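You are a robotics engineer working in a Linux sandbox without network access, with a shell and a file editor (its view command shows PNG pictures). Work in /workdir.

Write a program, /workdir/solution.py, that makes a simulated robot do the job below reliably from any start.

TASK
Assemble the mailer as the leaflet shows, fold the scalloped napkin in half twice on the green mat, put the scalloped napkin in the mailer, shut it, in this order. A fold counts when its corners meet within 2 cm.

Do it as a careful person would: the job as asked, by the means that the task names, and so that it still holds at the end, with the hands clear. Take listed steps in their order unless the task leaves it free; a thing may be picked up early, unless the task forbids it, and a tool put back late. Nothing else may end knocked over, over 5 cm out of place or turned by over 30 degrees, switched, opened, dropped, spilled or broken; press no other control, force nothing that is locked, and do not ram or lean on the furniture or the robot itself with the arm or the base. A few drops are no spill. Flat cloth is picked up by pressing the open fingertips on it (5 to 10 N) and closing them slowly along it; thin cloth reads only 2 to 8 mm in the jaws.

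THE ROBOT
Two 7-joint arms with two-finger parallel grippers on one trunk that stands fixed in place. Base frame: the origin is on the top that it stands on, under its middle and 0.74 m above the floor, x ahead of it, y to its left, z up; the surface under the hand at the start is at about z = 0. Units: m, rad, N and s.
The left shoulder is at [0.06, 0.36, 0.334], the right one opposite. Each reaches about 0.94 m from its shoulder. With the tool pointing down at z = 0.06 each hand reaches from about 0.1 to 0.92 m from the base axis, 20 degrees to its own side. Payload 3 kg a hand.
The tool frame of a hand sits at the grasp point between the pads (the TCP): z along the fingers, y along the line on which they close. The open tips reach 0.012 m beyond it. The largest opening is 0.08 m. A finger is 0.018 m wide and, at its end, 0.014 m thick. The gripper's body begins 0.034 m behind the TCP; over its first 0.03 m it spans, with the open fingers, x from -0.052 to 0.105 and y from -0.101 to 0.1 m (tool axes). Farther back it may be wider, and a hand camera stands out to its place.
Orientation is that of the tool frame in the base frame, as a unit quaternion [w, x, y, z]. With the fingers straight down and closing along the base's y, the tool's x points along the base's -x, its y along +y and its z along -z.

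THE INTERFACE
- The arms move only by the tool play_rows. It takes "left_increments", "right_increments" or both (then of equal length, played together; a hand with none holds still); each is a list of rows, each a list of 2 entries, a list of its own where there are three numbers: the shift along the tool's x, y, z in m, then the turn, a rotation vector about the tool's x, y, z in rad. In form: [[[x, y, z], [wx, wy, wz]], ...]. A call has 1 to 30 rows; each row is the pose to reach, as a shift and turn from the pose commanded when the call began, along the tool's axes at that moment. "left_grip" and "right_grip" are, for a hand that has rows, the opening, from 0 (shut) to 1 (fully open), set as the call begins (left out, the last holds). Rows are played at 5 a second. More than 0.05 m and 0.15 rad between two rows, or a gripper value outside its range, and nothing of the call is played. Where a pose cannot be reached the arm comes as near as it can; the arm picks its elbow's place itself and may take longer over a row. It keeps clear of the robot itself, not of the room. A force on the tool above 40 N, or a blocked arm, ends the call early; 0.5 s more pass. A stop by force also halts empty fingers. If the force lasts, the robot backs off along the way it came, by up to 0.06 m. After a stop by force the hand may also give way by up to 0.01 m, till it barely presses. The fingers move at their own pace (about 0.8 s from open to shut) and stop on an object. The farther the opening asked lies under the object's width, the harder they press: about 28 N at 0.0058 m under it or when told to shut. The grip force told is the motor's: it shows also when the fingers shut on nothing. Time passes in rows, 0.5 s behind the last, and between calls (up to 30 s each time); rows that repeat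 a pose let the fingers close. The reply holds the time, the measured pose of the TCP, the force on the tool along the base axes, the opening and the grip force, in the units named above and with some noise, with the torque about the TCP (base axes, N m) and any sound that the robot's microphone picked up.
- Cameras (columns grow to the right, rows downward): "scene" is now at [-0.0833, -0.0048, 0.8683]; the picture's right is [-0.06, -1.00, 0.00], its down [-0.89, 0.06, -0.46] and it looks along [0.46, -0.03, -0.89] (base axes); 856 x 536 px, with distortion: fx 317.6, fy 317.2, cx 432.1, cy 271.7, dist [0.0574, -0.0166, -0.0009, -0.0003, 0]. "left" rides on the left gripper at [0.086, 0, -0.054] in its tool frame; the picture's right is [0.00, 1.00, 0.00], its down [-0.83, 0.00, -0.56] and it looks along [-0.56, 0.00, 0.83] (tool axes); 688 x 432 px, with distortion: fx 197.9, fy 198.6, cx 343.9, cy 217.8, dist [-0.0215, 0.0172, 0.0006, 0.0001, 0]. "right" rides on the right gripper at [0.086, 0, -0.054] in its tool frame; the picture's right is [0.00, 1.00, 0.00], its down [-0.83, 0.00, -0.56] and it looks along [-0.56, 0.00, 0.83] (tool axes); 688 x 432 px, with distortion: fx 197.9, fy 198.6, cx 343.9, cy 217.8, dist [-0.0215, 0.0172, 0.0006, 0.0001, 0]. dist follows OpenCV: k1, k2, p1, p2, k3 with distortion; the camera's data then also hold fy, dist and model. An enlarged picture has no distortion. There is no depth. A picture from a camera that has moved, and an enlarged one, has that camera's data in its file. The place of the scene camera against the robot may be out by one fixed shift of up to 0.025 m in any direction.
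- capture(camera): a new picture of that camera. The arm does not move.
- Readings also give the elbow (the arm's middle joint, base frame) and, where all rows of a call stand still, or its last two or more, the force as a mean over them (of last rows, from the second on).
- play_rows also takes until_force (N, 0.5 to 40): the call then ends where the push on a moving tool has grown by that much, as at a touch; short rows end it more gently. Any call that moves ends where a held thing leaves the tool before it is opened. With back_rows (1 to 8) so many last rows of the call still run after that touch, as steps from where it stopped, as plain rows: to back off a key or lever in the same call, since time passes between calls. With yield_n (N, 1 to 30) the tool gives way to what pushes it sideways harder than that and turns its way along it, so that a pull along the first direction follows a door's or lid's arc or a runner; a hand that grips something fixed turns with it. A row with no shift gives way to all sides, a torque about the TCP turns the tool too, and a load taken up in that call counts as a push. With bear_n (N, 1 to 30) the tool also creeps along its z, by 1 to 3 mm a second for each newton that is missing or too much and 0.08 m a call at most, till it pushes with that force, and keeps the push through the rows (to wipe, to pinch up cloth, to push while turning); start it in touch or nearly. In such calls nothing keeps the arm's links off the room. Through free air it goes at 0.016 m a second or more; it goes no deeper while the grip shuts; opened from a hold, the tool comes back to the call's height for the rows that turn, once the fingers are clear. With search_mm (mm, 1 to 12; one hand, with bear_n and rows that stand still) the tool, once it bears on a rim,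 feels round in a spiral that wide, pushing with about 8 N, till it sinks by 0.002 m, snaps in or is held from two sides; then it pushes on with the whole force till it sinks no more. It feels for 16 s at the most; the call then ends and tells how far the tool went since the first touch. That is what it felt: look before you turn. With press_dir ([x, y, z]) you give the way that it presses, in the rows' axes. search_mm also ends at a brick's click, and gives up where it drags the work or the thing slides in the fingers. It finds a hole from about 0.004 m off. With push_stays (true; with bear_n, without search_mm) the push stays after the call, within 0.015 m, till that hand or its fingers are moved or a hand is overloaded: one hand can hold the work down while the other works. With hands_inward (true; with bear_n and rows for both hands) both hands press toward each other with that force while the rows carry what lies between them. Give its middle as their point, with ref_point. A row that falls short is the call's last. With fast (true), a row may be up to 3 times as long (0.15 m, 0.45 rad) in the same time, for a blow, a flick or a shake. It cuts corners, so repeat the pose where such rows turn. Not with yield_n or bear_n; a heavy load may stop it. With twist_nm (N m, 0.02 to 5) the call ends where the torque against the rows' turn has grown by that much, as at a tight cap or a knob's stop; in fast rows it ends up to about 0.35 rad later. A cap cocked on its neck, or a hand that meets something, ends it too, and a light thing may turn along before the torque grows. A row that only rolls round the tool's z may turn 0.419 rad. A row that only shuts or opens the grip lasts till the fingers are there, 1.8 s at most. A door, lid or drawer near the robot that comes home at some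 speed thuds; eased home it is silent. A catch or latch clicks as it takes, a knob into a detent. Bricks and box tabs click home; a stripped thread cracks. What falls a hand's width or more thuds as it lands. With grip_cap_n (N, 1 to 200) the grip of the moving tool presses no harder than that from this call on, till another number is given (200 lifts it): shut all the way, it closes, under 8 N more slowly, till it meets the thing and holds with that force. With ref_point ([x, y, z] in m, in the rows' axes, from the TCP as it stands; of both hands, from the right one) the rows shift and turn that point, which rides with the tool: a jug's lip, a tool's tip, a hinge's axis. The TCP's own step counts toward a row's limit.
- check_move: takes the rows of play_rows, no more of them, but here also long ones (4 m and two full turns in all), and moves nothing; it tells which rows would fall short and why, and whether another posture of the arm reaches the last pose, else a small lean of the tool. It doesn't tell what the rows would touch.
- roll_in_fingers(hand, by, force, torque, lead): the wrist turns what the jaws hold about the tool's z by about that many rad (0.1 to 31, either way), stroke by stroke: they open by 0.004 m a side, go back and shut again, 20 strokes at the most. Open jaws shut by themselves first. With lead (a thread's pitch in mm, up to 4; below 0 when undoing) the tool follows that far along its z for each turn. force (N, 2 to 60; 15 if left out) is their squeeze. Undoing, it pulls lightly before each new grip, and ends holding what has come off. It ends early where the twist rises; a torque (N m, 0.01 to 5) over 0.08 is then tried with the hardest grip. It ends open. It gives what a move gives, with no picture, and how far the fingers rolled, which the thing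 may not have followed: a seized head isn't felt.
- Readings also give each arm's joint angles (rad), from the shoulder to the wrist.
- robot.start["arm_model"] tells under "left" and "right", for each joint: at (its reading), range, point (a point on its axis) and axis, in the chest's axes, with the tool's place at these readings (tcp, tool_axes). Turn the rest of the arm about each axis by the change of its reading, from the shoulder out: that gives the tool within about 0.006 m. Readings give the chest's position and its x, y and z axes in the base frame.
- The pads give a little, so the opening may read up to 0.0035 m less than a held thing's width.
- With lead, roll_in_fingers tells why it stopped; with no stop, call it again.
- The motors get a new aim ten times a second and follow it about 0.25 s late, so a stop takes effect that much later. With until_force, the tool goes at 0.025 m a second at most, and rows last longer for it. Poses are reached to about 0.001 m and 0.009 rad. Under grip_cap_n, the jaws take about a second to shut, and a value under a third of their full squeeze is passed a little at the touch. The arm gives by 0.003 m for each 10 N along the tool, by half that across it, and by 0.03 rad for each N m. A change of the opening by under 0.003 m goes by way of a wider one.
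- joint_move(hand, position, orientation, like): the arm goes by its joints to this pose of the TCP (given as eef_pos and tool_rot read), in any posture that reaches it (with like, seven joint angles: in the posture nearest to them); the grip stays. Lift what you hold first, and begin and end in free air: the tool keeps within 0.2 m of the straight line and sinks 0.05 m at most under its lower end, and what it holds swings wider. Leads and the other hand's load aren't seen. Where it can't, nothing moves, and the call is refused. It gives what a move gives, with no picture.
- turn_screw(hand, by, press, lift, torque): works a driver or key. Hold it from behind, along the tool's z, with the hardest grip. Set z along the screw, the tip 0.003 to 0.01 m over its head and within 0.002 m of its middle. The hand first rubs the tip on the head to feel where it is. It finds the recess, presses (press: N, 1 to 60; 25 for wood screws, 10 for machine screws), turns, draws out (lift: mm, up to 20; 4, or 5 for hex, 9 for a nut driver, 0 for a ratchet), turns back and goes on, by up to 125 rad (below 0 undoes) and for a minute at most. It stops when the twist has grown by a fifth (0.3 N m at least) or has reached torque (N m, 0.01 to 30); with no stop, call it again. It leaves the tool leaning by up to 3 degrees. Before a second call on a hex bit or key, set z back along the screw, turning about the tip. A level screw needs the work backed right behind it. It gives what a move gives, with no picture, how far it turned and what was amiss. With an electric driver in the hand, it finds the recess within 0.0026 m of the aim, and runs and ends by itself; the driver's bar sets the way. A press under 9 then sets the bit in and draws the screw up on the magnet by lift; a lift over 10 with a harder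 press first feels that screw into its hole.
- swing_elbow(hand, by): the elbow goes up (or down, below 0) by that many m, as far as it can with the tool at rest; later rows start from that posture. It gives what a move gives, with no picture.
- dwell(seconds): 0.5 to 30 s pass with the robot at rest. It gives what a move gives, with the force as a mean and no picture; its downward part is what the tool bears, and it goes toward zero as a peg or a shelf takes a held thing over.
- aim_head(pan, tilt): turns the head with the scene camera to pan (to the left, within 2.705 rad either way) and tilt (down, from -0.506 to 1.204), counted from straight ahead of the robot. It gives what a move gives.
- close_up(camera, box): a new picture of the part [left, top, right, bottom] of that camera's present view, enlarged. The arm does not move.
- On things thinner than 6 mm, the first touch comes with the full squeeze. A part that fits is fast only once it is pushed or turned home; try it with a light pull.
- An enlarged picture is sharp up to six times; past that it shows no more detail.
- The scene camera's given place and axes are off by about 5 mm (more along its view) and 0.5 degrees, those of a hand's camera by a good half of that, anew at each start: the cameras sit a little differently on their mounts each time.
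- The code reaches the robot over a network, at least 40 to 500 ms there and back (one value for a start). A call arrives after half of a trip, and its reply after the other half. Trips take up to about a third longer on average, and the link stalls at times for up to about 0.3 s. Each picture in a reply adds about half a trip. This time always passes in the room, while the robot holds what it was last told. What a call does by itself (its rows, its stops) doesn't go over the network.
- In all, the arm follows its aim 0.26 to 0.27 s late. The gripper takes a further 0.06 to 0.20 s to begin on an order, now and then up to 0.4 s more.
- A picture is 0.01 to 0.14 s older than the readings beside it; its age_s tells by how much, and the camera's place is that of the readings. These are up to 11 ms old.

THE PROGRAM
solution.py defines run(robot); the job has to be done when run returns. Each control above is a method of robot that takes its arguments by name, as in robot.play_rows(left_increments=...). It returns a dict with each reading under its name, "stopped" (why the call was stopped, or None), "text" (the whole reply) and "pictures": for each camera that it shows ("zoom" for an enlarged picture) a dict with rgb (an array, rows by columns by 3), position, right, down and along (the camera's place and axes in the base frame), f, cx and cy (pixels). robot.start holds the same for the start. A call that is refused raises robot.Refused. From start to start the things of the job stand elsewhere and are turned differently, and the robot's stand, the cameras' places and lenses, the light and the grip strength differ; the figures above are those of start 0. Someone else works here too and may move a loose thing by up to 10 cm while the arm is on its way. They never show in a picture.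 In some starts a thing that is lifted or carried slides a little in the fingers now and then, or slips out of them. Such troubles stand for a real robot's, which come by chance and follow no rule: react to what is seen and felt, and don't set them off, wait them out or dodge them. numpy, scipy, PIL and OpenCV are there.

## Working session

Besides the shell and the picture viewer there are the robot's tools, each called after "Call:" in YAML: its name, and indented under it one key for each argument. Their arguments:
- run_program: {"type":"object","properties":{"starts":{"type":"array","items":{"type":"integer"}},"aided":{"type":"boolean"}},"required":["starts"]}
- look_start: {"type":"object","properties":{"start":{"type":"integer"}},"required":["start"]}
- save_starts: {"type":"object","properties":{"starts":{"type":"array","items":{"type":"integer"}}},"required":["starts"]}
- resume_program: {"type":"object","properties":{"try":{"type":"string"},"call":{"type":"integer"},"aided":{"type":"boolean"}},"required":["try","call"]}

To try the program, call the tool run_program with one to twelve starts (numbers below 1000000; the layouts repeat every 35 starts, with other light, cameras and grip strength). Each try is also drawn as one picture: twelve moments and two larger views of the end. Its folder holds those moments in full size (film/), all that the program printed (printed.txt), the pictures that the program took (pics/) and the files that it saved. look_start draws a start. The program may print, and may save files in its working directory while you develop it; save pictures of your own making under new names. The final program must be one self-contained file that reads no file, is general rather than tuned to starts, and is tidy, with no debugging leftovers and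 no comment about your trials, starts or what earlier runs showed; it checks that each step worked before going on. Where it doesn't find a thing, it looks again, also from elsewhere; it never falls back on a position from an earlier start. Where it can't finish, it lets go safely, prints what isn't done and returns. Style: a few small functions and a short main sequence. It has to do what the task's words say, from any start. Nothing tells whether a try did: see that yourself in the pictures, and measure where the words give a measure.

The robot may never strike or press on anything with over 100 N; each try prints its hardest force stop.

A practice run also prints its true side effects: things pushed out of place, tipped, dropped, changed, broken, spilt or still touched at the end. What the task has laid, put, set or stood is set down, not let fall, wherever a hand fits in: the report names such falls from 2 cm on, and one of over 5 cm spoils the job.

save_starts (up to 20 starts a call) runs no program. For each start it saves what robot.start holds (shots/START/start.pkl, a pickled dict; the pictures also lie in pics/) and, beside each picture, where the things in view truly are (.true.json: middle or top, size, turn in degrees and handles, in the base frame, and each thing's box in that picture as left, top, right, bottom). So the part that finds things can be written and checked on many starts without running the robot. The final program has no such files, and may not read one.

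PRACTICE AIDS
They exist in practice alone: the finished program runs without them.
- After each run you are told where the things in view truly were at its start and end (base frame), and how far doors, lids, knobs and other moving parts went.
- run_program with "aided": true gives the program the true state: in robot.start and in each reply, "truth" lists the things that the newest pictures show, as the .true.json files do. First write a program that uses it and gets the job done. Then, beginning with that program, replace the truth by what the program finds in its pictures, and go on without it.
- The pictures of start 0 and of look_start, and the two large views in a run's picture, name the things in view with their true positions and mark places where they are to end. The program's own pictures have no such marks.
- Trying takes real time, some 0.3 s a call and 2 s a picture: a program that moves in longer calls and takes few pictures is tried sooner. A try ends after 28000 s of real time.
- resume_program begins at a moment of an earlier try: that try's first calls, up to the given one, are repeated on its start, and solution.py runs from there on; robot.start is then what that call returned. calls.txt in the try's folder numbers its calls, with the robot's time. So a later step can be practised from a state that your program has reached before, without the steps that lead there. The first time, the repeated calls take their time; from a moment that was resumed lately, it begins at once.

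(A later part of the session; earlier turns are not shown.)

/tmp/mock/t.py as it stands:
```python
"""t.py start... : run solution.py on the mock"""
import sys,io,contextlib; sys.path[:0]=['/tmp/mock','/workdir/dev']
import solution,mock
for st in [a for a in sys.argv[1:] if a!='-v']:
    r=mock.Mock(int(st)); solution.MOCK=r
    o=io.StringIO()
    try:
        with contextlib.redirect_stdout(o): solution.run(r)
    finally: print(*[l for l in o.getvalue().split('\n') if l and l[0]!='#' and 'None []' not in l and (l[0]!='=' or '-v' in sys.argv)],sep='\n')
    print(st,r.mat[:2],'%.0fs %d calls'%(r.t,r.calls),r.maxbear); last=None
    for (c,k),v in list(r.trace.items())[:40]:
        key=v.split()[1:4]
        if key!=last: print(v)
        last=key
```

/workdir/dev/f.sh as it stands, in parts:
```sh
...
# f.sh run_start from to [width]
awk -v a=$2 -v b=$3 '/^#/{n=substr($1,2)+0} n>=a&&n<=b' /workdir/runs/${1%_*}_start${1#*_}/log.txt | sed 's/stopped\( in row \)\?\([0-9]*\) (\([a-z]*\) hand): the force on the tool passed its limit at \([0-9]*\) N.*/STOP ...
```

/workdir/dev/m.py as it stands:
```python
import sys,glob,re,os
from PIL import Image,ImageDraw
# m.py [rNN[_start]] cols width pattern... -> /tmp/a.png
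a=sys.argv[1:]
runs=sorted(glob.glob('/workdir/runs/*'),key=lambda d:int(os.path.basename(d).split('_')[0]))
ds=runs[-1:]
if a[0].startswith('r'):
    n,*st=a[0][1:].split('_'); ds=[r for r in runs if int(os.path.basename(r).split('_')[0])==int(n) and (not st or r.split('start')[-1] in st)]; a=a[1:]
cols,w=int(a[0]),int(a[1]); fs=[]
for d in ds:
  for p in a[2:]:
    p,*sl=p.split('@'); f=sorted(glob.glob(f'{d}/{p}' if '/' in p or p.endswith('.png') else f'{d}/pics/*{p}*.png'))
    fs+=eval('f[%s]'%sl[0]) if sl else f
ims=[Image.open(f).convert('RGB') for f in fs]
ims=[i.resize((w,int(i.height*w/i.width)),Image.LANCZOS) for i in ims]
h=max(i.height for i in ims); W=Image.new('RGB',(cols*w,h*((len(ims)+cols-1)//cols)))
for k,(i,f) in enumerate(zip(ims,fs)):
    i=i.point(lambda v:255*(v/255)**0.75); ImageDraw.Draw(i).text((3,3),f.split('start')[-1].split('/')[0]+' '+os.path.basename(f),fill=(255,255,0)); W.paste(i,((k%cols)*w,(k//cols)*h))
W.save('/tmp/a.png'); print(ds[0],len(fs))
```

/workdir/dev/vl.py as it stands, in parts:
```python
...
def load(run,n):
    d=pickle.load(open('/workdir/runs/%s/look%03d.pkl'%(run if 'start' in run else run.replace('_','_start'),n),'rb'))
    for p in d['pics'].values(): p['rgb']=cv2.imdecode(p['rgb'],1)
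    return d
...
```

```bash
cd /workdir && for s in 119 125 129 131 139; do echo == $s; grep -B2 -A2 'carry_blank.*stopped' runs/072_start$s/log.txt | sed 's/stopped\( in row \)\?\([0-9]*\) (\([a-z]*\) hand): the force on the tool passed its limit at \([0-9]*\) N.*/STOP r\2 \3 \4N/' | cut -c1-120; done; python3 dev/m.py r072_111 4 480 'film/*.png' 2>&1 | tail -1; ls runs/072_start111 runs/072_start111/pics | head -80 | tr '\n' ' '
```

```text
== 119
#36 49s carry_blank:12  
#37 51s carry_blank:14  L[-2,1,1] w0.0 R[2,0,0] w0.0 
#38 52s carry_blank:17  M=(301,-256,2,251,0) R[0,-1,-2] w0.0 STOP r3 left 40N
#39 53s carry_blank:17  M=(303,-255,2,250,0) L[-2,1,-1] w0.0 R[2,-1,-1] w0.0 
#40 59s carry_blank:17  M=(389,-266,2,212,0) L[0,2,0] w0.0 R[1,-2,0] w0.0 
== 125
#41 61s carry_blank:14  M=(293,-358,2,273,0) L[1,1,3] w0.0 R[-1,-3,2] w0.0 
#42 62s carry_blank:14  L[0,2,4] w0.0 R[-2,-4,2] w0.0 
#43 64s carry_blank:17  M=(295,-357,2,272,0) STOP r6 right 40N
#44 65s carry_blank:17  M=(294,-356,2,272,0) L[2,0,2] w0.0 R[0,-2,0] w0.0 
#45 67s carry_blank:17  M=(296,-356,2,272,0) STOP r5 left 40N
#46 69s back_off:3  L[1,-1,0] w39.7 R[-1,-1,0] w40.1 
#47 71s back_off:4  
--
#58 84s carry_blank:9  
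#59 85s carry_blank:12  L[-1,4,6] w0.0 
#60 86s carry_blank:14  L[1,-3,-1] w0.0 STOP r2 left 40N
#61 87s carry_blank:14  
#62 89s carry_blank:14  M=(296,-355,2,272,0) L[0,4,1] w0.0 R[1,-3,0] w0.0 
== 129
#35 39s carry_blank:9  L[0,-2,1] w0.0 
#36 40s carry_blank:12  L[0,6,8] w0.0 
#37 41s carry_blank:14  L[1,-2,1] w0.0 STOP r3 left 40N
#38 42s carry_blank:14  L[-2,-2,5] w0.0 
#39 44s carry_blank:14  M=(260,-328,2,205,0) L[-4,7,9] w0.0 
== 131
#34 54s carry_blank:8  R[1,0,0] w0.2 
#35 56s carry_blank:9  
#36 57s carry_blank:12  STOP r2 right 40N
#37 58s carry_blank:12  
#38 60s carry_blank:12  
--
#89 144s carry_blank:12  
#90 146s carry_blank:14  M=(456,-271,2,160,0) L[2,3,0] w0.4 R[-1,-2,-1] w0.2 
#91 148s carry_blank:17  M=(455,-288,2,162,0) STOP r6 right 40N
#92 150s carry_blank:17  M=(456,-286,2,162,0) L[2,2,1] w0.4 R[-1,-2,-1] w0.2 
#93 154s carry_blank:17  M=(449,-277,2,181,0) L[1,4,0] w0.4 R[0,-3,0] w0.2 
== 139
#38 51s carry_blank:14  L[-2,2,0] w0.0 R[2,-1,-1] w0.1 
#39 52s carry_blank:14  M=(459,-265,2,118,0) L[-2,4,1] w0.0 R[2,-4,0] w0.1 
#40 55s carry_blank:17  M=(457,-252,2,134,0) R[2,-2,1] w0.1 STOP r10 right 40N
#41 56s carry_blank:17  L[-3,4,0] w0.0 R[3,-4,0] w0.1 
#42 59s carry_blank:17  M=(455,-229,2,158,0) L[-4,2,0] w0.0 R[5,-1,0] w0.1 
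/workdir/runs/072_start111 12
runs/072_start111: calls.txt film film.png log.txt look001.pkl look002.pkl look003.pkl look004.pkl look005.pkl look006.pkl look007.pkl look008.pkl look009.pkl look010.pkl look011.pkl look012.pkl look013.pkl look014.pkl look015.pkl look016.pkl look017.pkl look018.pkl look019.pkl look020.pkl look021.pkl look022.pkl look023.pkl look024.pkl look025.pkl look026.pkl look027.pkl look028.pkl look029.pkl look030.pkl look031.pkl look032.pkl look033.pkl look034.pkl look035.pkl look036.pkl look037.pkl look038.pkl look039.pkl look040.pkl look041.pkl look042.pkl look043.pkl look044.pkl look045.pkl look046.pkl look047.pkl look048.pkl look049.pkl look050.pkl look051.pkl look052.pkl look053.pkl look054.pkl look055.pkl look056.pkl look057.pkl look058.pkl look059.pkl nap624.pkl nap665.pkl nap706.pkl nap708.pkl nap740.pkl pics printed.txt solution.py  runs/072_start111/pics: 000_left.json 000_left.png 000_right.json 000_right.png 000_scene.json 000_scene.png 
```

```bash
cd /workdir && sed -n 33,40p runs/072_start129/calls.txt | cut -c1-260; for s in 119 125 129 131 139; do grep '^== blank' runs/072_start$s/log.txt | head -2; done; sed -n '/^#6[3-9] /p;/^#7[0-9] /p' runs/072_start127/log.txt | cut -c1-100 | tr '\n' '|'; cat dev/mock.py | head -90; cat dev/ta.sh dev/c3.py
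```

```text
33 35.8 s joint_move
34 37.6 s play_rows
35 39.0 s play_rows
36 39.9 s play_rows
37 41.0 s play_rows
38 41.8 s play_rows
39 43.5 s play_rows
40 49.3 s play_rows
== blank [-0.125  0.018  0.03   0.039] [ 0.39 -0.44] 210
== blank [-0.284  0.014 -0.169  0.02 ] [ 0.34  -0.402] 252
== blank [-0.28   0.014 -0.151  0.016] [ 0.357 -0.415] 249
== blank [-0.096  0.014  0.031  0.012] [ 0.36 -0.41] 200
== blank [-0.014  0.014  0.031  0.04 ] [ 0.36 -0.41] 200
== blank [-0.165  0.015 -0.117  0.031] [ 0.458 -0.399] 151
== blank [-0.12   0.015 -0.093  0.024] [ 0.457 -0.401] 155
== blank [-0.213  0.009 -0.092  0.03 ] [ 0.454 -0.358] 159
== blank [-0.096  0.009 -0.065  0.03 ] [ 0.444 -0.359] 164
#63 79s approach:11  |#67 82s carry_blank:8  L[0,0,0] w0.0 |#68 84s carry_blank:8  |#69 87s carry_blank:8  |#70 88s carry_blank:8  R[0,0,0] w0.0 right hand out of reach, approached as far as the arm can: row |#71 89s carry_blank:9  right hand out of reach, approached as far as the arm can: row 1 (row 1: the |#72 90s carry_blank:9  right hand out of reach, approached as far as the arm can: row 1 (row 1: the |#73 90s carry_blank:9  right hand out of reach, approached as far as the arm can: row 1 (row 1: the |#74 92s carry_blank:9  right hand out of reach, approached as far as the arm can: row 1 (row 1: the |#75 92s carry_blank:9  right hand out of reach, approached as far as the arm can: row 1 (row 1: the |#76 93s carry_blank:12  right hand out of reach, approached as far as the arm can: row 1 (row 1: the|#77 94s carry_blank:12  right hand out of reach, approached as far as the arm can: row 1 (row 1: the|#78 95s carry_blank:12  right hand out of reach, approached as far as the arm can: row 1 (row 1: the|#79 96s carry_blank:12  right hand out of reach, approached as far as the arm can: row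 1 (row 1: the|"""Offline robot: follows rows by IK, reports reach and clearances. No contact physics."""
import pickle,json,sys,numpy as np
from scipy.spatial.transform import Rotation as Ro
def rot(a,t):
    K=np.array([[0,-a[2],a[1]],[a[2],0,-a[0]],[-a[1],a[0],0]]); return np.eye(3)+np.sin(t)*K+(1-np.cos(t))*K@K
class Arm:
    pull=0.003
    def __init__(s,m,chest):
        s.at=np.array(m['at']); s.rng=np.array(m['range']); s.pt=np.array(m['point'])+chest; s.ax=np.array(m['axis']); s.ax/=np.linalg.norm(s.ax,axis=1)[:,None]
        s.T0=np.eye(4); s.T0[:3,3]=np.array(m['tcp'])+chest; s.T0[:3,:3]=Ro.from_matrix(np.array(m['tool_axes']).T).as_matrix(); s.q=s.at.copy(); s.inw=-np.sign(s.pt[0][1])*np.sign(s.fk(np.array([0,0,0,1.5,0,1.5,0.]))[2][5][1])
    def fk(s,q):
        R=np.eye(3); t=np.zeros(3); P=[]; A=[]
        for i in range(7):
            P.append(R@s.pt[i]+t); A.append(R@s.ax[i]); r=rot(s.ax[i],q[i]-s.at[i]); t=t+R@(s.pt[i]-r@s.pt[i]); R=R@r
        T=np.eye(4); T[:3,:3]=R@s.T0[:3,:3]; T[:3,3]=R@s.T0[:3,3]+t
        return T,np.array(P),np.array(A)
    def ik(s,G,n=12):
        q=s.q.copy(); lo,hi=s.rng[:,0]+.02,s.rng[:,1]-.02
        for i in range(n):
            T,P,A=s.fk(q); e=np.r_[G[:3,3]-T[:3,3],0.3*Ro.from_matrix(G[:3,:3]@T[:3,:3].T).as_rotvec()]
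            if i>1 and np.linalg.norm(e)<2e-4: break
            J=np.vstack([np.cross(A,T[:3,3]-P).T,0.3*A.T])
            m=np.minimum(q-lo,hi-q); W=np.clip(m/0.3,0.02,1)
            Ji=(J*W).T@np.linalg.inv((J*W)@J.T+1e-4*np.eye(6))
            g=(np.maximum(0,0.5-(q-lo))-np.maximum(0,0.5-(hi-q)))*0.3; g[2]-=s.pull*q[2]
            q=np.clip(q+np.clip(Ji@e+(np.eye(7)-Ji@J)@g*(i<3),-.3,.3),lo,hi)
        s.q=q; T,P,A=s.fk(q)
        return np.linalg.norm(G[:3,3]-T[:3,3])+0.2*Ro.from_matrix(G[:3,:3]@T[:3,:3].T).magnitude()
    def balls(s):
        T,P,A=s.fk(s.q); z=T[:3,2]; p=T[:3,3]; B=[]
        def seg(a,b,r,n): B.extend([[*(a+(b-a)*t),r] for t in np.linspace(0,1,n)])
        seg(P[0]-[0,0,.22],P[0],.085,4); seg(P[1],P[2],.075,4); seg(P[3]-.055*A[3],P[3]+.055*A[3],.065,2); o=.075*s.inw*A[5]; seg(P[5]+o+.15*(P[3]-P[5])/.39,P[5]+o,.05,3); seg(P[3],P[4],.065,6); seg(P[5]-.03*A[5],P[5]+.03*A[5],.06,2); seg(p-.25*z,p-.12*z,.052,4)
        n=len(B)
        for y in(-.075,-.04,0,.04,.075):
            for x in(-.025,.01): B.append([*(T@[x,y,-.061,1])[:3],.027])
        B.append([*(T@[.085,0,-.068,1])[:3],.022])
        return np.array(B),n
NAMES=['base']*4+['upper']*4+['elbow']*2+['bulge']*3+['fore']*6+['j6']*2+['wrist']*4+['body']*10+['cam']
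class Mock:
    class Refused(Exception): pass
    def __init__(s,start,mat=None):
        st=pickle.load(open(f'/workdir/shots/{start}/start.pkl','rb'))
        s.T={t['name']:t for t in json.load(open(f'/workdir/shots/{start}/pics/000_scene.true.json'))['things']}
        s.mat=np.array(s.T['green mat']['top']); s.leaf=np.array(s.T['mailer leaflet']['centre'])
        s.arm={h:Arm(st['arm_model'][h],np.array([0,0,.334])) for h in('left','right')}
        s.cmd={h:a.T0.copy() for h,a in s.arm.items()}; s.w={h:.08 for h in s.arm}; s.t=0; s.worst={}; s.pair={}; s.calls=0; s.trace={}
        s.start=dict(st,**s.reply()); s.start['pictures']=st['pictures']; s.start['truth']=list(s.T.values()); s.extra=None
    def reply(s):
        r={'clock':s.t,'stopped':None,'text':'heard: click','pictures':{}}
        for h,T in s.cmd.items():
            q=Ro.from_matrix(T[:3,:3]).as_quat()
            r.update({h+'_eef_pos':T[:3,3].tolist(),h+'_tool_rot':[q[3],*q[:3]],h+'_ft_force':[0,0,0],h+'_torque':[0,0,0],h+'_gripper_width':s.w[h],h+'_joint angles':s.arm[h].q.tolist(),h+'_elbow':s.arm[h].fk(s.arm[h].q)[1][3].tolist()})
        return r
    def where(s):
        f=sys._getframe(2)
        while f.f_code.co_name in('send','move','go','set_grip','press','call','play_rows','free','swing_to'): f=f.f_back
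        return '%s:%d'%(f.f_code.co_name,f.f_lineno-f.f_code.co_firstlineno)
    def log(s,w,kind,v):
        if v<(-.01 if 'reach' in kind else -9 if 'joint' in kind else 0) and getattr(s,'said',0)!=(s.calls,kind):
            s.said=(s.calls,kind); f=sys._getframe(1); st=[]
            while f: st.append(f.f_code.co_name); f=f.f_back
            st=[n for n in st[::-1] if n not in('<module>','g','run','call','send','move','go','play_rows','check','<lambda>','achieve','counted','joint_move','assemble')]
            h='right' if kind[0]=='r' else 'left'; s.trace.setdefault((s.calls,kind),'!%d %s %s %.3f %s q%s'%(s.calls,'>'.join(st),kind,v,s.cmd[h][:3,3].round(2),s.arm[h].q.round(1)))
        if v<s.worst.get((w,kind),9): s.worst[w,kind]=v
    def play_rows(s,**k):
        w=s.where(); base={h:s.cmd[h].copy() for h in s.arm}; n=max(len(k.get(h+'_increments',[])) for h in s.arm); s.calls+=1
        assert 1<=n<=30
        for i in range(n):
            for h in s.arm:
                rows=k.get(h+'_increments')
                if not rows: continue
                assert len(rows)==n
                D=np.eye(4); D[:3,3]=rows[i][0]; D[:3,:3]=Ro.from_rotvec(rows[i][1]).as_matrix(); G=base[h]@D
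                d=np.linalg.inv(s.cmd[h])@G; assert np.linalg.norm(d[:3,3])<=.0501 and Ro.from_matrix(d[:3,:3]).magnitude()<=.1501,(w,d)
                s.cmd[h]=G; a=s.arm[h]; s.log(w,h[0]+' reach',-a.ik(G))
                m=np.minimum(a.q-a.rng[:,0],a.rng[:,1]-a.q); s.log(w,h[0]+' joint%d'%(m.argmin()+1),m.min())
            s.check(w,[h for h in s.arm if k.get(h+'_increments')])
        for h in s.arm:
            if h+'_grip' in k: s.w[h]=max(k[h+'_grip']*.08,.002)
        s.maxbear=max(getattr(s,"maxbear",0),n*("bear_n" in k)); s.t+=n*.2+.9; return s.reply()
    def check(s,w,hands):
        B={h:a.balls() for h,a in s.arm.items()}
        for h,(b,nb) in B.items():
            if h not in hands: continue
            c=b[8:]
            s.log(w,h[0]+' backwall',(s.mat[0]+.38-c[:,0]-c[:,3]).min()); s.log(w,h[0]+' rightwall',(b[:,1]-b[:,3]-s.mat[1]+.83).min()); s.log(w,h[0]+' table',(c[:,2]-c[:,3]).min()+.02)
            dx=np.maximum(0,(s.leaf[0]-.097+.4*c[:,2]-c[:,0])*.93); dy=np.maximum(0,abs(c[:,1]-s.leaf[1])-.215); dz=np.maximum(0,c[:,2]-.265)
            s.log(w,h[0]+' leaflet',(np.sqrt(dx*dx+dy*dy+dz*dz)-c[:,3]).min())
            s.log(w,h[0]+' pole',(np.hypot(c[:,0]+.05,c[:,1])-c[:,3]-.03).min())
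            c=b[19:]; o=b[:5]; s.log(w,h[0]+' self',(np.linalg.norm(c[:,None,:3]-o[None,:,:3],axis=2)-c[:,None,3]-o[None,:,3]).min())
#!/bin/bash
# all layouts on the mock -> /tmp/mock/N.txt
mkdir -p /tmp/mock; cp /workdir/solution.py /tmp/mock/solution.py; cd /tmp/mock
sed "s#sys.path\[:0\]=\['/workdir',#sys.path[:0]=['/tmp/mock',#" /workdir/dev/t.py > t.py
export OMP_NUM_THREADS=1 OPENBLAS_NUM_THREADS=1
echo ${@:-$(seq 0 34)} | tr ' ' '\n' | xargs -P2 -I{} sh -c 'python3 t.py -v {} > {}.txt 2>&1'
@guarded
def run(r):
    survey(r); t=time.time(); place_blank(r,[raise_front_wall],range(180,221,10)); print('end %.3f'%step_gap(r,raise_front_wall,r.box[None])[0],round(heading(r.box[:,0])%360),'%.0fs'%(time.time()-t))
```

```bash
cd /workdir && grep -h 'out of reach' runs/072_start127/log.txt | sed 's/.*(row [0-9]*: //' | cut -c1-60 | sed 's/; short.*//' | sort | uniq -c; sed -n '/^#7[01] /p' runs/072_start127/log.txt; for s in 108 109 111 116 118 119 125 129 131 138 139; do echo -n "$s: "; grep 'out of reach' runs/072_start$s/log.txt | awk '{print $3}' | sed 's/:.*//' | sort | uniq -c | tr -s ' \n' ' '; echo; done; grep -h 'out of reach' runs/072_start1{08,09,11,16,18,19,25,29,31,38,39}/log.txt | grep -v both | sed 's/ [0-9]*s / /; s/ M=[^ ]*//; s/ hand out of reach, approached as far as the arm can: row [0-9]* (row [0-9]*//; s/ [LR]\[[^ ]* w[0-9.]*//g' | cut -c1-150 | awk '!a[$2]++' | head -20
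```

```text
     27 joint 6 at its end (1 is at the shoulder)
    459 the arm would meet the robot's body
#70 88s carry_blank:8  R[0,0,0] w0.0 right hand out of reach, approached as far as the arm can: row 1 (row 1: the arm would meet the robot's body; short by 0.01 m and 0.0 rad)
#71 89s carry_blank:9  right hand out of reach, approached as far as the arm can: row 1 (row 1: the arm would meet the robot's body; short by 0.01 m and 0.0 rad)
108:  1 raise_back_wall 
109:  6 both 1 drop_elbow 6 stand_clear 
111:  1 approach 6 both 24 carry_blank 2 drop_elbow 4 raise_back_wall 1 release 9 stand_clear 
116:  5 both 1 drop_elbow 12 go_to_view 1 release 12 stand_clear 
118:  6 both 1 drop_elbow 
119: 
125:  1 both 2 drop_elbow 
129:  3 both 2 drop_elbow 
131:  5 both 1 drop_elbow 6 stand_clear 
138: 
139:  7 approach 2 back_off 6 both 23 carry_blank 1 drop_elbow 3 slide_box 6 stand_clear 
#92 raise_back_wall:7  F=29 B=56 left: the arm is stretched; short by 0.005 m and 0.0 rad)
#428 drop_elbow:3  left hand out of reach, approached as far as the arm can: row 1
#444 stand_clear:11  left: joint 4 at its end (1 is at the shoulder); short by 0.008 m and 0.0 rad)
#143 carry_blank:17  left: the arm would meet the robot's body; short by 0.003 m and 0.0 rad)
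#146 carry_blank:19  left: the arm would meet the robot's body; short by 0.004 m and 0.0 rad)
#151 carry_blank:20  rf=-4 ro=-6 rt=2 ri=4 lo=10 lt=2 left: the arm would meet the robot's body; short by 0.028 m and 0.017 rad)
#269 raise_back_wall:9  gap9 | left: the arm is stretched; short by 0.015 m and 0.017 rad)
#347 release:2  gap3 | left: the arm would meet the other arm; short by 0.007 m and 0.0 rad)
#556 approach:11  left: the arm is stretched; short by 0.023 m and 0.0 rad)
#22 go_to_view:9  left: the arm would meet the other arm; short by 0.003 m and 0.14 rad)
#90 carry_blank:8  gap24 | left: the arm would meet the robot's body; short by 0.018 m and 0.0 rad)
#93 carry_blank:9  gap24 | left: the arm would meet the robot's body; short by 0.003 m and 0.0 rad)
#97 carry_blank:12  gap24 | left: the arm would meet the robot's body; short by 0.004 m and 0.0 rad)
#653 slide_box:1  right: the arm would meet the robot's body; short by 0.014 m and 0.017 rad)
#664 back_off:4  right: joint 6, 7 at its end (1 is at the shoulder); short by 0.008 m and 0.0 rad)
```

```bash
cd /workdir && cat dev/vl.py | head -30; cat > /tmp/p.py <<'E'
import pickle,sys,numpy as np
np.set_printoptions(precision=3,suppress=True,linewidth=200)
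for run,ns in (('127',(6,8,10,12,14)),('111',(14,16)),('139',(6,8,10,12,14,16)),('129',(6,)),('125',(6,8,10)),('131',(6,8,12)),('119',(6,))):
  for n in ns:
    d=pickle.load(open(f'/workdir/runs/072_start{run}/look{n:03d}.pkl','rb')); now=d['shots'][0][2]; b=d['truth'][0]
    print(run,n,d['n'],d['where'][:6],'mat',d['mat'].round(2),'box',b[:2,3],*[(h[0],np.round(now[h+'_eef_pos'],3).tolist(),np.round(now[h+'_joint angles'],1).tolist()) for h in('left','right')])
E
python3 /tmp/p.py | sed 's/, /,/g'
```

```text
"""vision dev helpers"""
import pickle,glob,sys,cv2,numpy as np
def load(run,n):
    d=pickle.load(open('/workdir/runs/%s/look%03d.pkl'%(run if 'start' in run else run.replace('_','_start'),n),'rb'))
    for p in d['pics'].values(): p['rgb']=cv2.imdecode(p['rgb'],1)
    return d
def sheet(ims,cols,w,h=None,path='/tmp/a.png'):
    h=h or int(w*.63); W=np.zeros((h*((len(ims)+cols-1)//cols),w*cols,3),np.uint8)
    for k,(im,label) in enumerate(ims):
        s=min(w/im.shape[1],h/im.shape[0]); im=cv2.resize(im,None,fx=s,fy=s,interpolation=cv2.INTER_AREA)[:h,:w].copy()
        if im.ndim==2: im=np.dstack([im]*3)
        cv2.putText(im,str(label),(3,12),0,.42,(255,255,0),1); W[k//cols*h:k//cols*h+im.shape[0],k%cols*w:k%cols*w+im.shape[1]]=im
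    cv2.imwrite(path,W[...,::-1])
def sources(*names):
    g={}
    exec(''.join(open('/workdir/src/%s.py'%n).read() for n in names or ('core','card','plan','box','napkin','see','main')),g); return g
class Stub: pass
def rig_for(g,d,rig=None):
    if rig is None:
        rig=Stub(); rig.arms={h:g['Arm'](d['arm'],h) for h in('left','right')}; rig.skew=np.zeros((3,6)); rig.sure=g['camera_doubt']()
    rig.now=d['now']; rig.mat=d['mat']; rig.holder=d['holder']; return rig
def draw(g,view,box,folds,reach=.003):
    im=np.uint8(255*(view.rgb/255).clip(0,1)**.75); im[~view.free]=im[~view.free]//4*3+np.uint8([0,0,50])
    P,pan,sl,off,noise,ag=g['find_edges'](view,g['panel_poses'](box,folds),reach); u=view.project(P)[0]; off=off/noise
    for p,o,a in zip(u,off,ag): cv2.circle(im,np.int32(p*8),12,(255,0,0) if np.isnan(o) else (255,255,0) if abs(o)>2 else (0,200,255) if a else (0,255,0),-1,cv2.LINE_AA,3)
    return im
def calibrated(g,run,upto=9):
    rig=None
    for n in range(1,upto+1):
        d=load(run,n); rig=rig_for(g,d,rig); rig.clicked=set(); views=[g['View'](rig,c,p) for c,p in d['pics'].items()]; box,fo=d['truth']; rig.box,rig.folds=d['guess']
127 6 44 achiev mat [0.37 0.28] box [ 0.248 -0.173] ('l',[0.307,0.023,0.137],[0.8,0.0,0.1,2.7,-0.0,0.5,-0.1]) ('r',[0.443,-0.219,0.14],[0.4,-0.0,-0.1,2.7,-0.0,0.5,-1.7])
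127 8 59 place_ mat [0.37 0.28] box [ 0.316 -0.112] ('l',[0.44,0.049,0.066],[0.4,0.4,0.2,2.4,-0.2,0.4,-0.6]) ('r',[0.466,-0.246,0.066],[0.5,0.2,-0.2,2.6,0.1,0.3,-1.5])
127 10 132 place_ mat [0.37 0.28] box [ 0.314 -0.112] ('l',[0.505,0.009,0.063],[0.6,0.5,0.1,2.1,-0.1,0.5,-2.4]) ('r',[0.112,-0.026,0.045],[1.4,0.2,0.0,2.9,-0.0,0.1,1.3])
127 12 201 place_ mat [0.37 0.28] box [ 0.313 -0.113] ('l',[0.506,0.01,0.064],[0.6,0.5,0.1,2.1,-0.1,0.5,-2.4]) ('r',[0.119,-0.014,0.064],[1.4,0.1,0.0,2.9,-0.0,0.2,1.3])
127 14 271 place_ mat [0.37 0.28] box [ 0.312 -0.113] ('l',[0.507,0.011,0.066],[0.6,0.5,0.1,2.1,-0.1,0.5,-2.4]) ('r',[0.119,-0.017,0.063],[1.4,0.1,0.0,2.9,-0.0,0.2,1.3])
111 14 117 place_ mat [0.32 0.08] box [ 0.424 -0.39 ] ('l',[0.253,-0.272,0.062],[0.9,0.8,0.4,1.7,-0.4,0.7,1.4]) ('r',[0.637,-0.318,0.063],[-0.3,0.6,0.3,2.1,-0.3,0.5,0.4])
111 16 157 place_ mat [0.32 0.08] box [ 0.436 -0.383] ('l',[0.247,-0.284,0.014],[1.0,0.9,0.3,1.7,-0.4,0.7,1.5]) ('r',[0.62,-0.318,0.061],[0.0,0.5,0.0,2.2,-0.0,0.5,0.1])
139 6 45 place_ mat [0.32 0.13] box [ 0.455 -0.229] ('l',[0.237,-0.255,0.064],[1.3,0.7,-0.0,1.9,0.0,0.6,0.9]) ('r',[0.597,-0.394,0.062],[-0.2,0.5,0.1,2.2,-0.2,0.4,0.4])
139 8 61 place_ mat [0.32 0.13] box [ 0.444 -0.227] ('l',[0.227,-0.275,0.063],[1.0,0.7,0.3,1.8,-0.3,0.7,1.2]) ('r',[0.601,-0.383,0.063],[-0.2,0.5,0.2,2.2,-0.2,0.4,0.4])
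139 10 78 place_ mat [0.32 0.13] box [ 0.444 -0.221] ('l',[0.238,-0.29,0.018],[0.8,1.0,0.6,1.6,-0.8,0.8,1.5]) ('r',[0.615,-0.359,0.063],[-0.2,0.5,0.2,2.2,-0.2,0.5,0.3])
139 12 114 place_ mat [0.32 0.13] box [ 0.445 -0.217] ('l',[0.245,-0.294,0.013],[0.8,1.0,0.6,1.6,-0.8,0.8,1.6]) ('r',[0.629,-0.339,0.061],[-0.2,0.5,0.2,2.1,-0.2,0.5,0.3])
139 14 134 place_ mat [0.32 0.13] box [ 0.422 -0.219] ('l',[0.241,-0.129,0.063],[1.3,0.4,-0.1,2.3,0.1,0.4,-0.1]) ('r',[0.341,-0.403,0.063],[0.8,0.1,-0.8,3.0,0.5,0.1,0.7])
139 16 159 achiev mat [0.32 0.13] box [ 0.422 -0.22 ] ('l',[0.377,-0.096,0.06],[0.5,0.6,0.3,2.4,-0.1,-0.5,-0.3]) ('r',[0.436,-0.258,0.08],[-0.1,0.1,0.4,2.7,0.2,0.3,-3.4])
129 6 43 place_ mat [0.37 0.03] box [ 0.306 -0.346] ('l',[0.439,-0.196,0.063],[0.9,0.7,0.0,1.7,-0.1,0.7,-0.2]) ('r',[0.539,-0.472,0.064],[-0.2,0.4,0.0,2.4,-0.0,0.4,-2.1])
125 6 48 achiev mat [0.32 0.03] box [ 0.296 -0.356] ('l',[0.318,-0.16,0.14],[1.0,0.4,0.1,2.1,-0.1,0.7,-0.5]) ('r',[0.295,-0.567,0.139],[-0.7,-0.3,-0.1,3.0,-0.1,0.4,-2.2])
125 8 66 place_ mat [0.32 0.03] box [ 0.354 -0.382] ('l',[0.437,-0.182,0.063],[0.8,0.7,0.1,1.8,-0.2,0.7,-0.9]) ('r',[0.278,-0.583,0.062],[-0.5,0.1,-0.2,3.0,0.1,0.1,-2.1])
125 10 86 place_ mat [0.32 0.03] box [ 0.365 -0.355] ('l',[0.393,-0.153,0.062],[0.9,0.6,0.1,2.0,-0.1,0.6,-3.0]) ('r',[0.553,-0.4,0.064],[0.1,0.4,-0.1,2.4,0.1,0.4,-2.3])
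131 6 44 place_ mat [0.32 0.13] box [ 0.458 -0.268] ('l',[0.238,-0.266,0.063],[1.2,0.7,0.1,1.8,-0.1,0.7,0.8]) ('r',[0.576,-0.454,0.063],[-0.3,0.4,0.1,2.3,-0.1,0.4,-2.7])
131 8 62 place_ mat [0.32 0.13] box [ 0.457 -0.269] ('l',[0.238,-0.284,0.064],[0.9,0.8,0.5,1.7,-0.5,0.8,1.2]) ('r',[0.588,-0.448,0.063],[-0.2,0.4,-0.0,2.3,0.0,0.4,0.3])
131 12 96 place_ mat [0.32 0.13] box [ 0.449 -0.277] ('l',[0.314,-0.132,0.063],[1.1,0.5,-0.0,2.2,0.0,0.5,-0.5]) ('r',[0.313,-0.424,0.064],[-0.9,0.3,0.8,2.7,2.3,-0.3,-0.8])
119 6 43 place_ mat [0.37 0.18] box [ 0.389 -0.266] ('l',[0.436,-0.064,0.064],[0.6,0.5,0.2,2.1,-0.2,0.5,-0.1]) ('r',[0.582,-0.317,0.063],[0.2,0.4,-0.1,2.3,0.1,0.4,-2.1])
```

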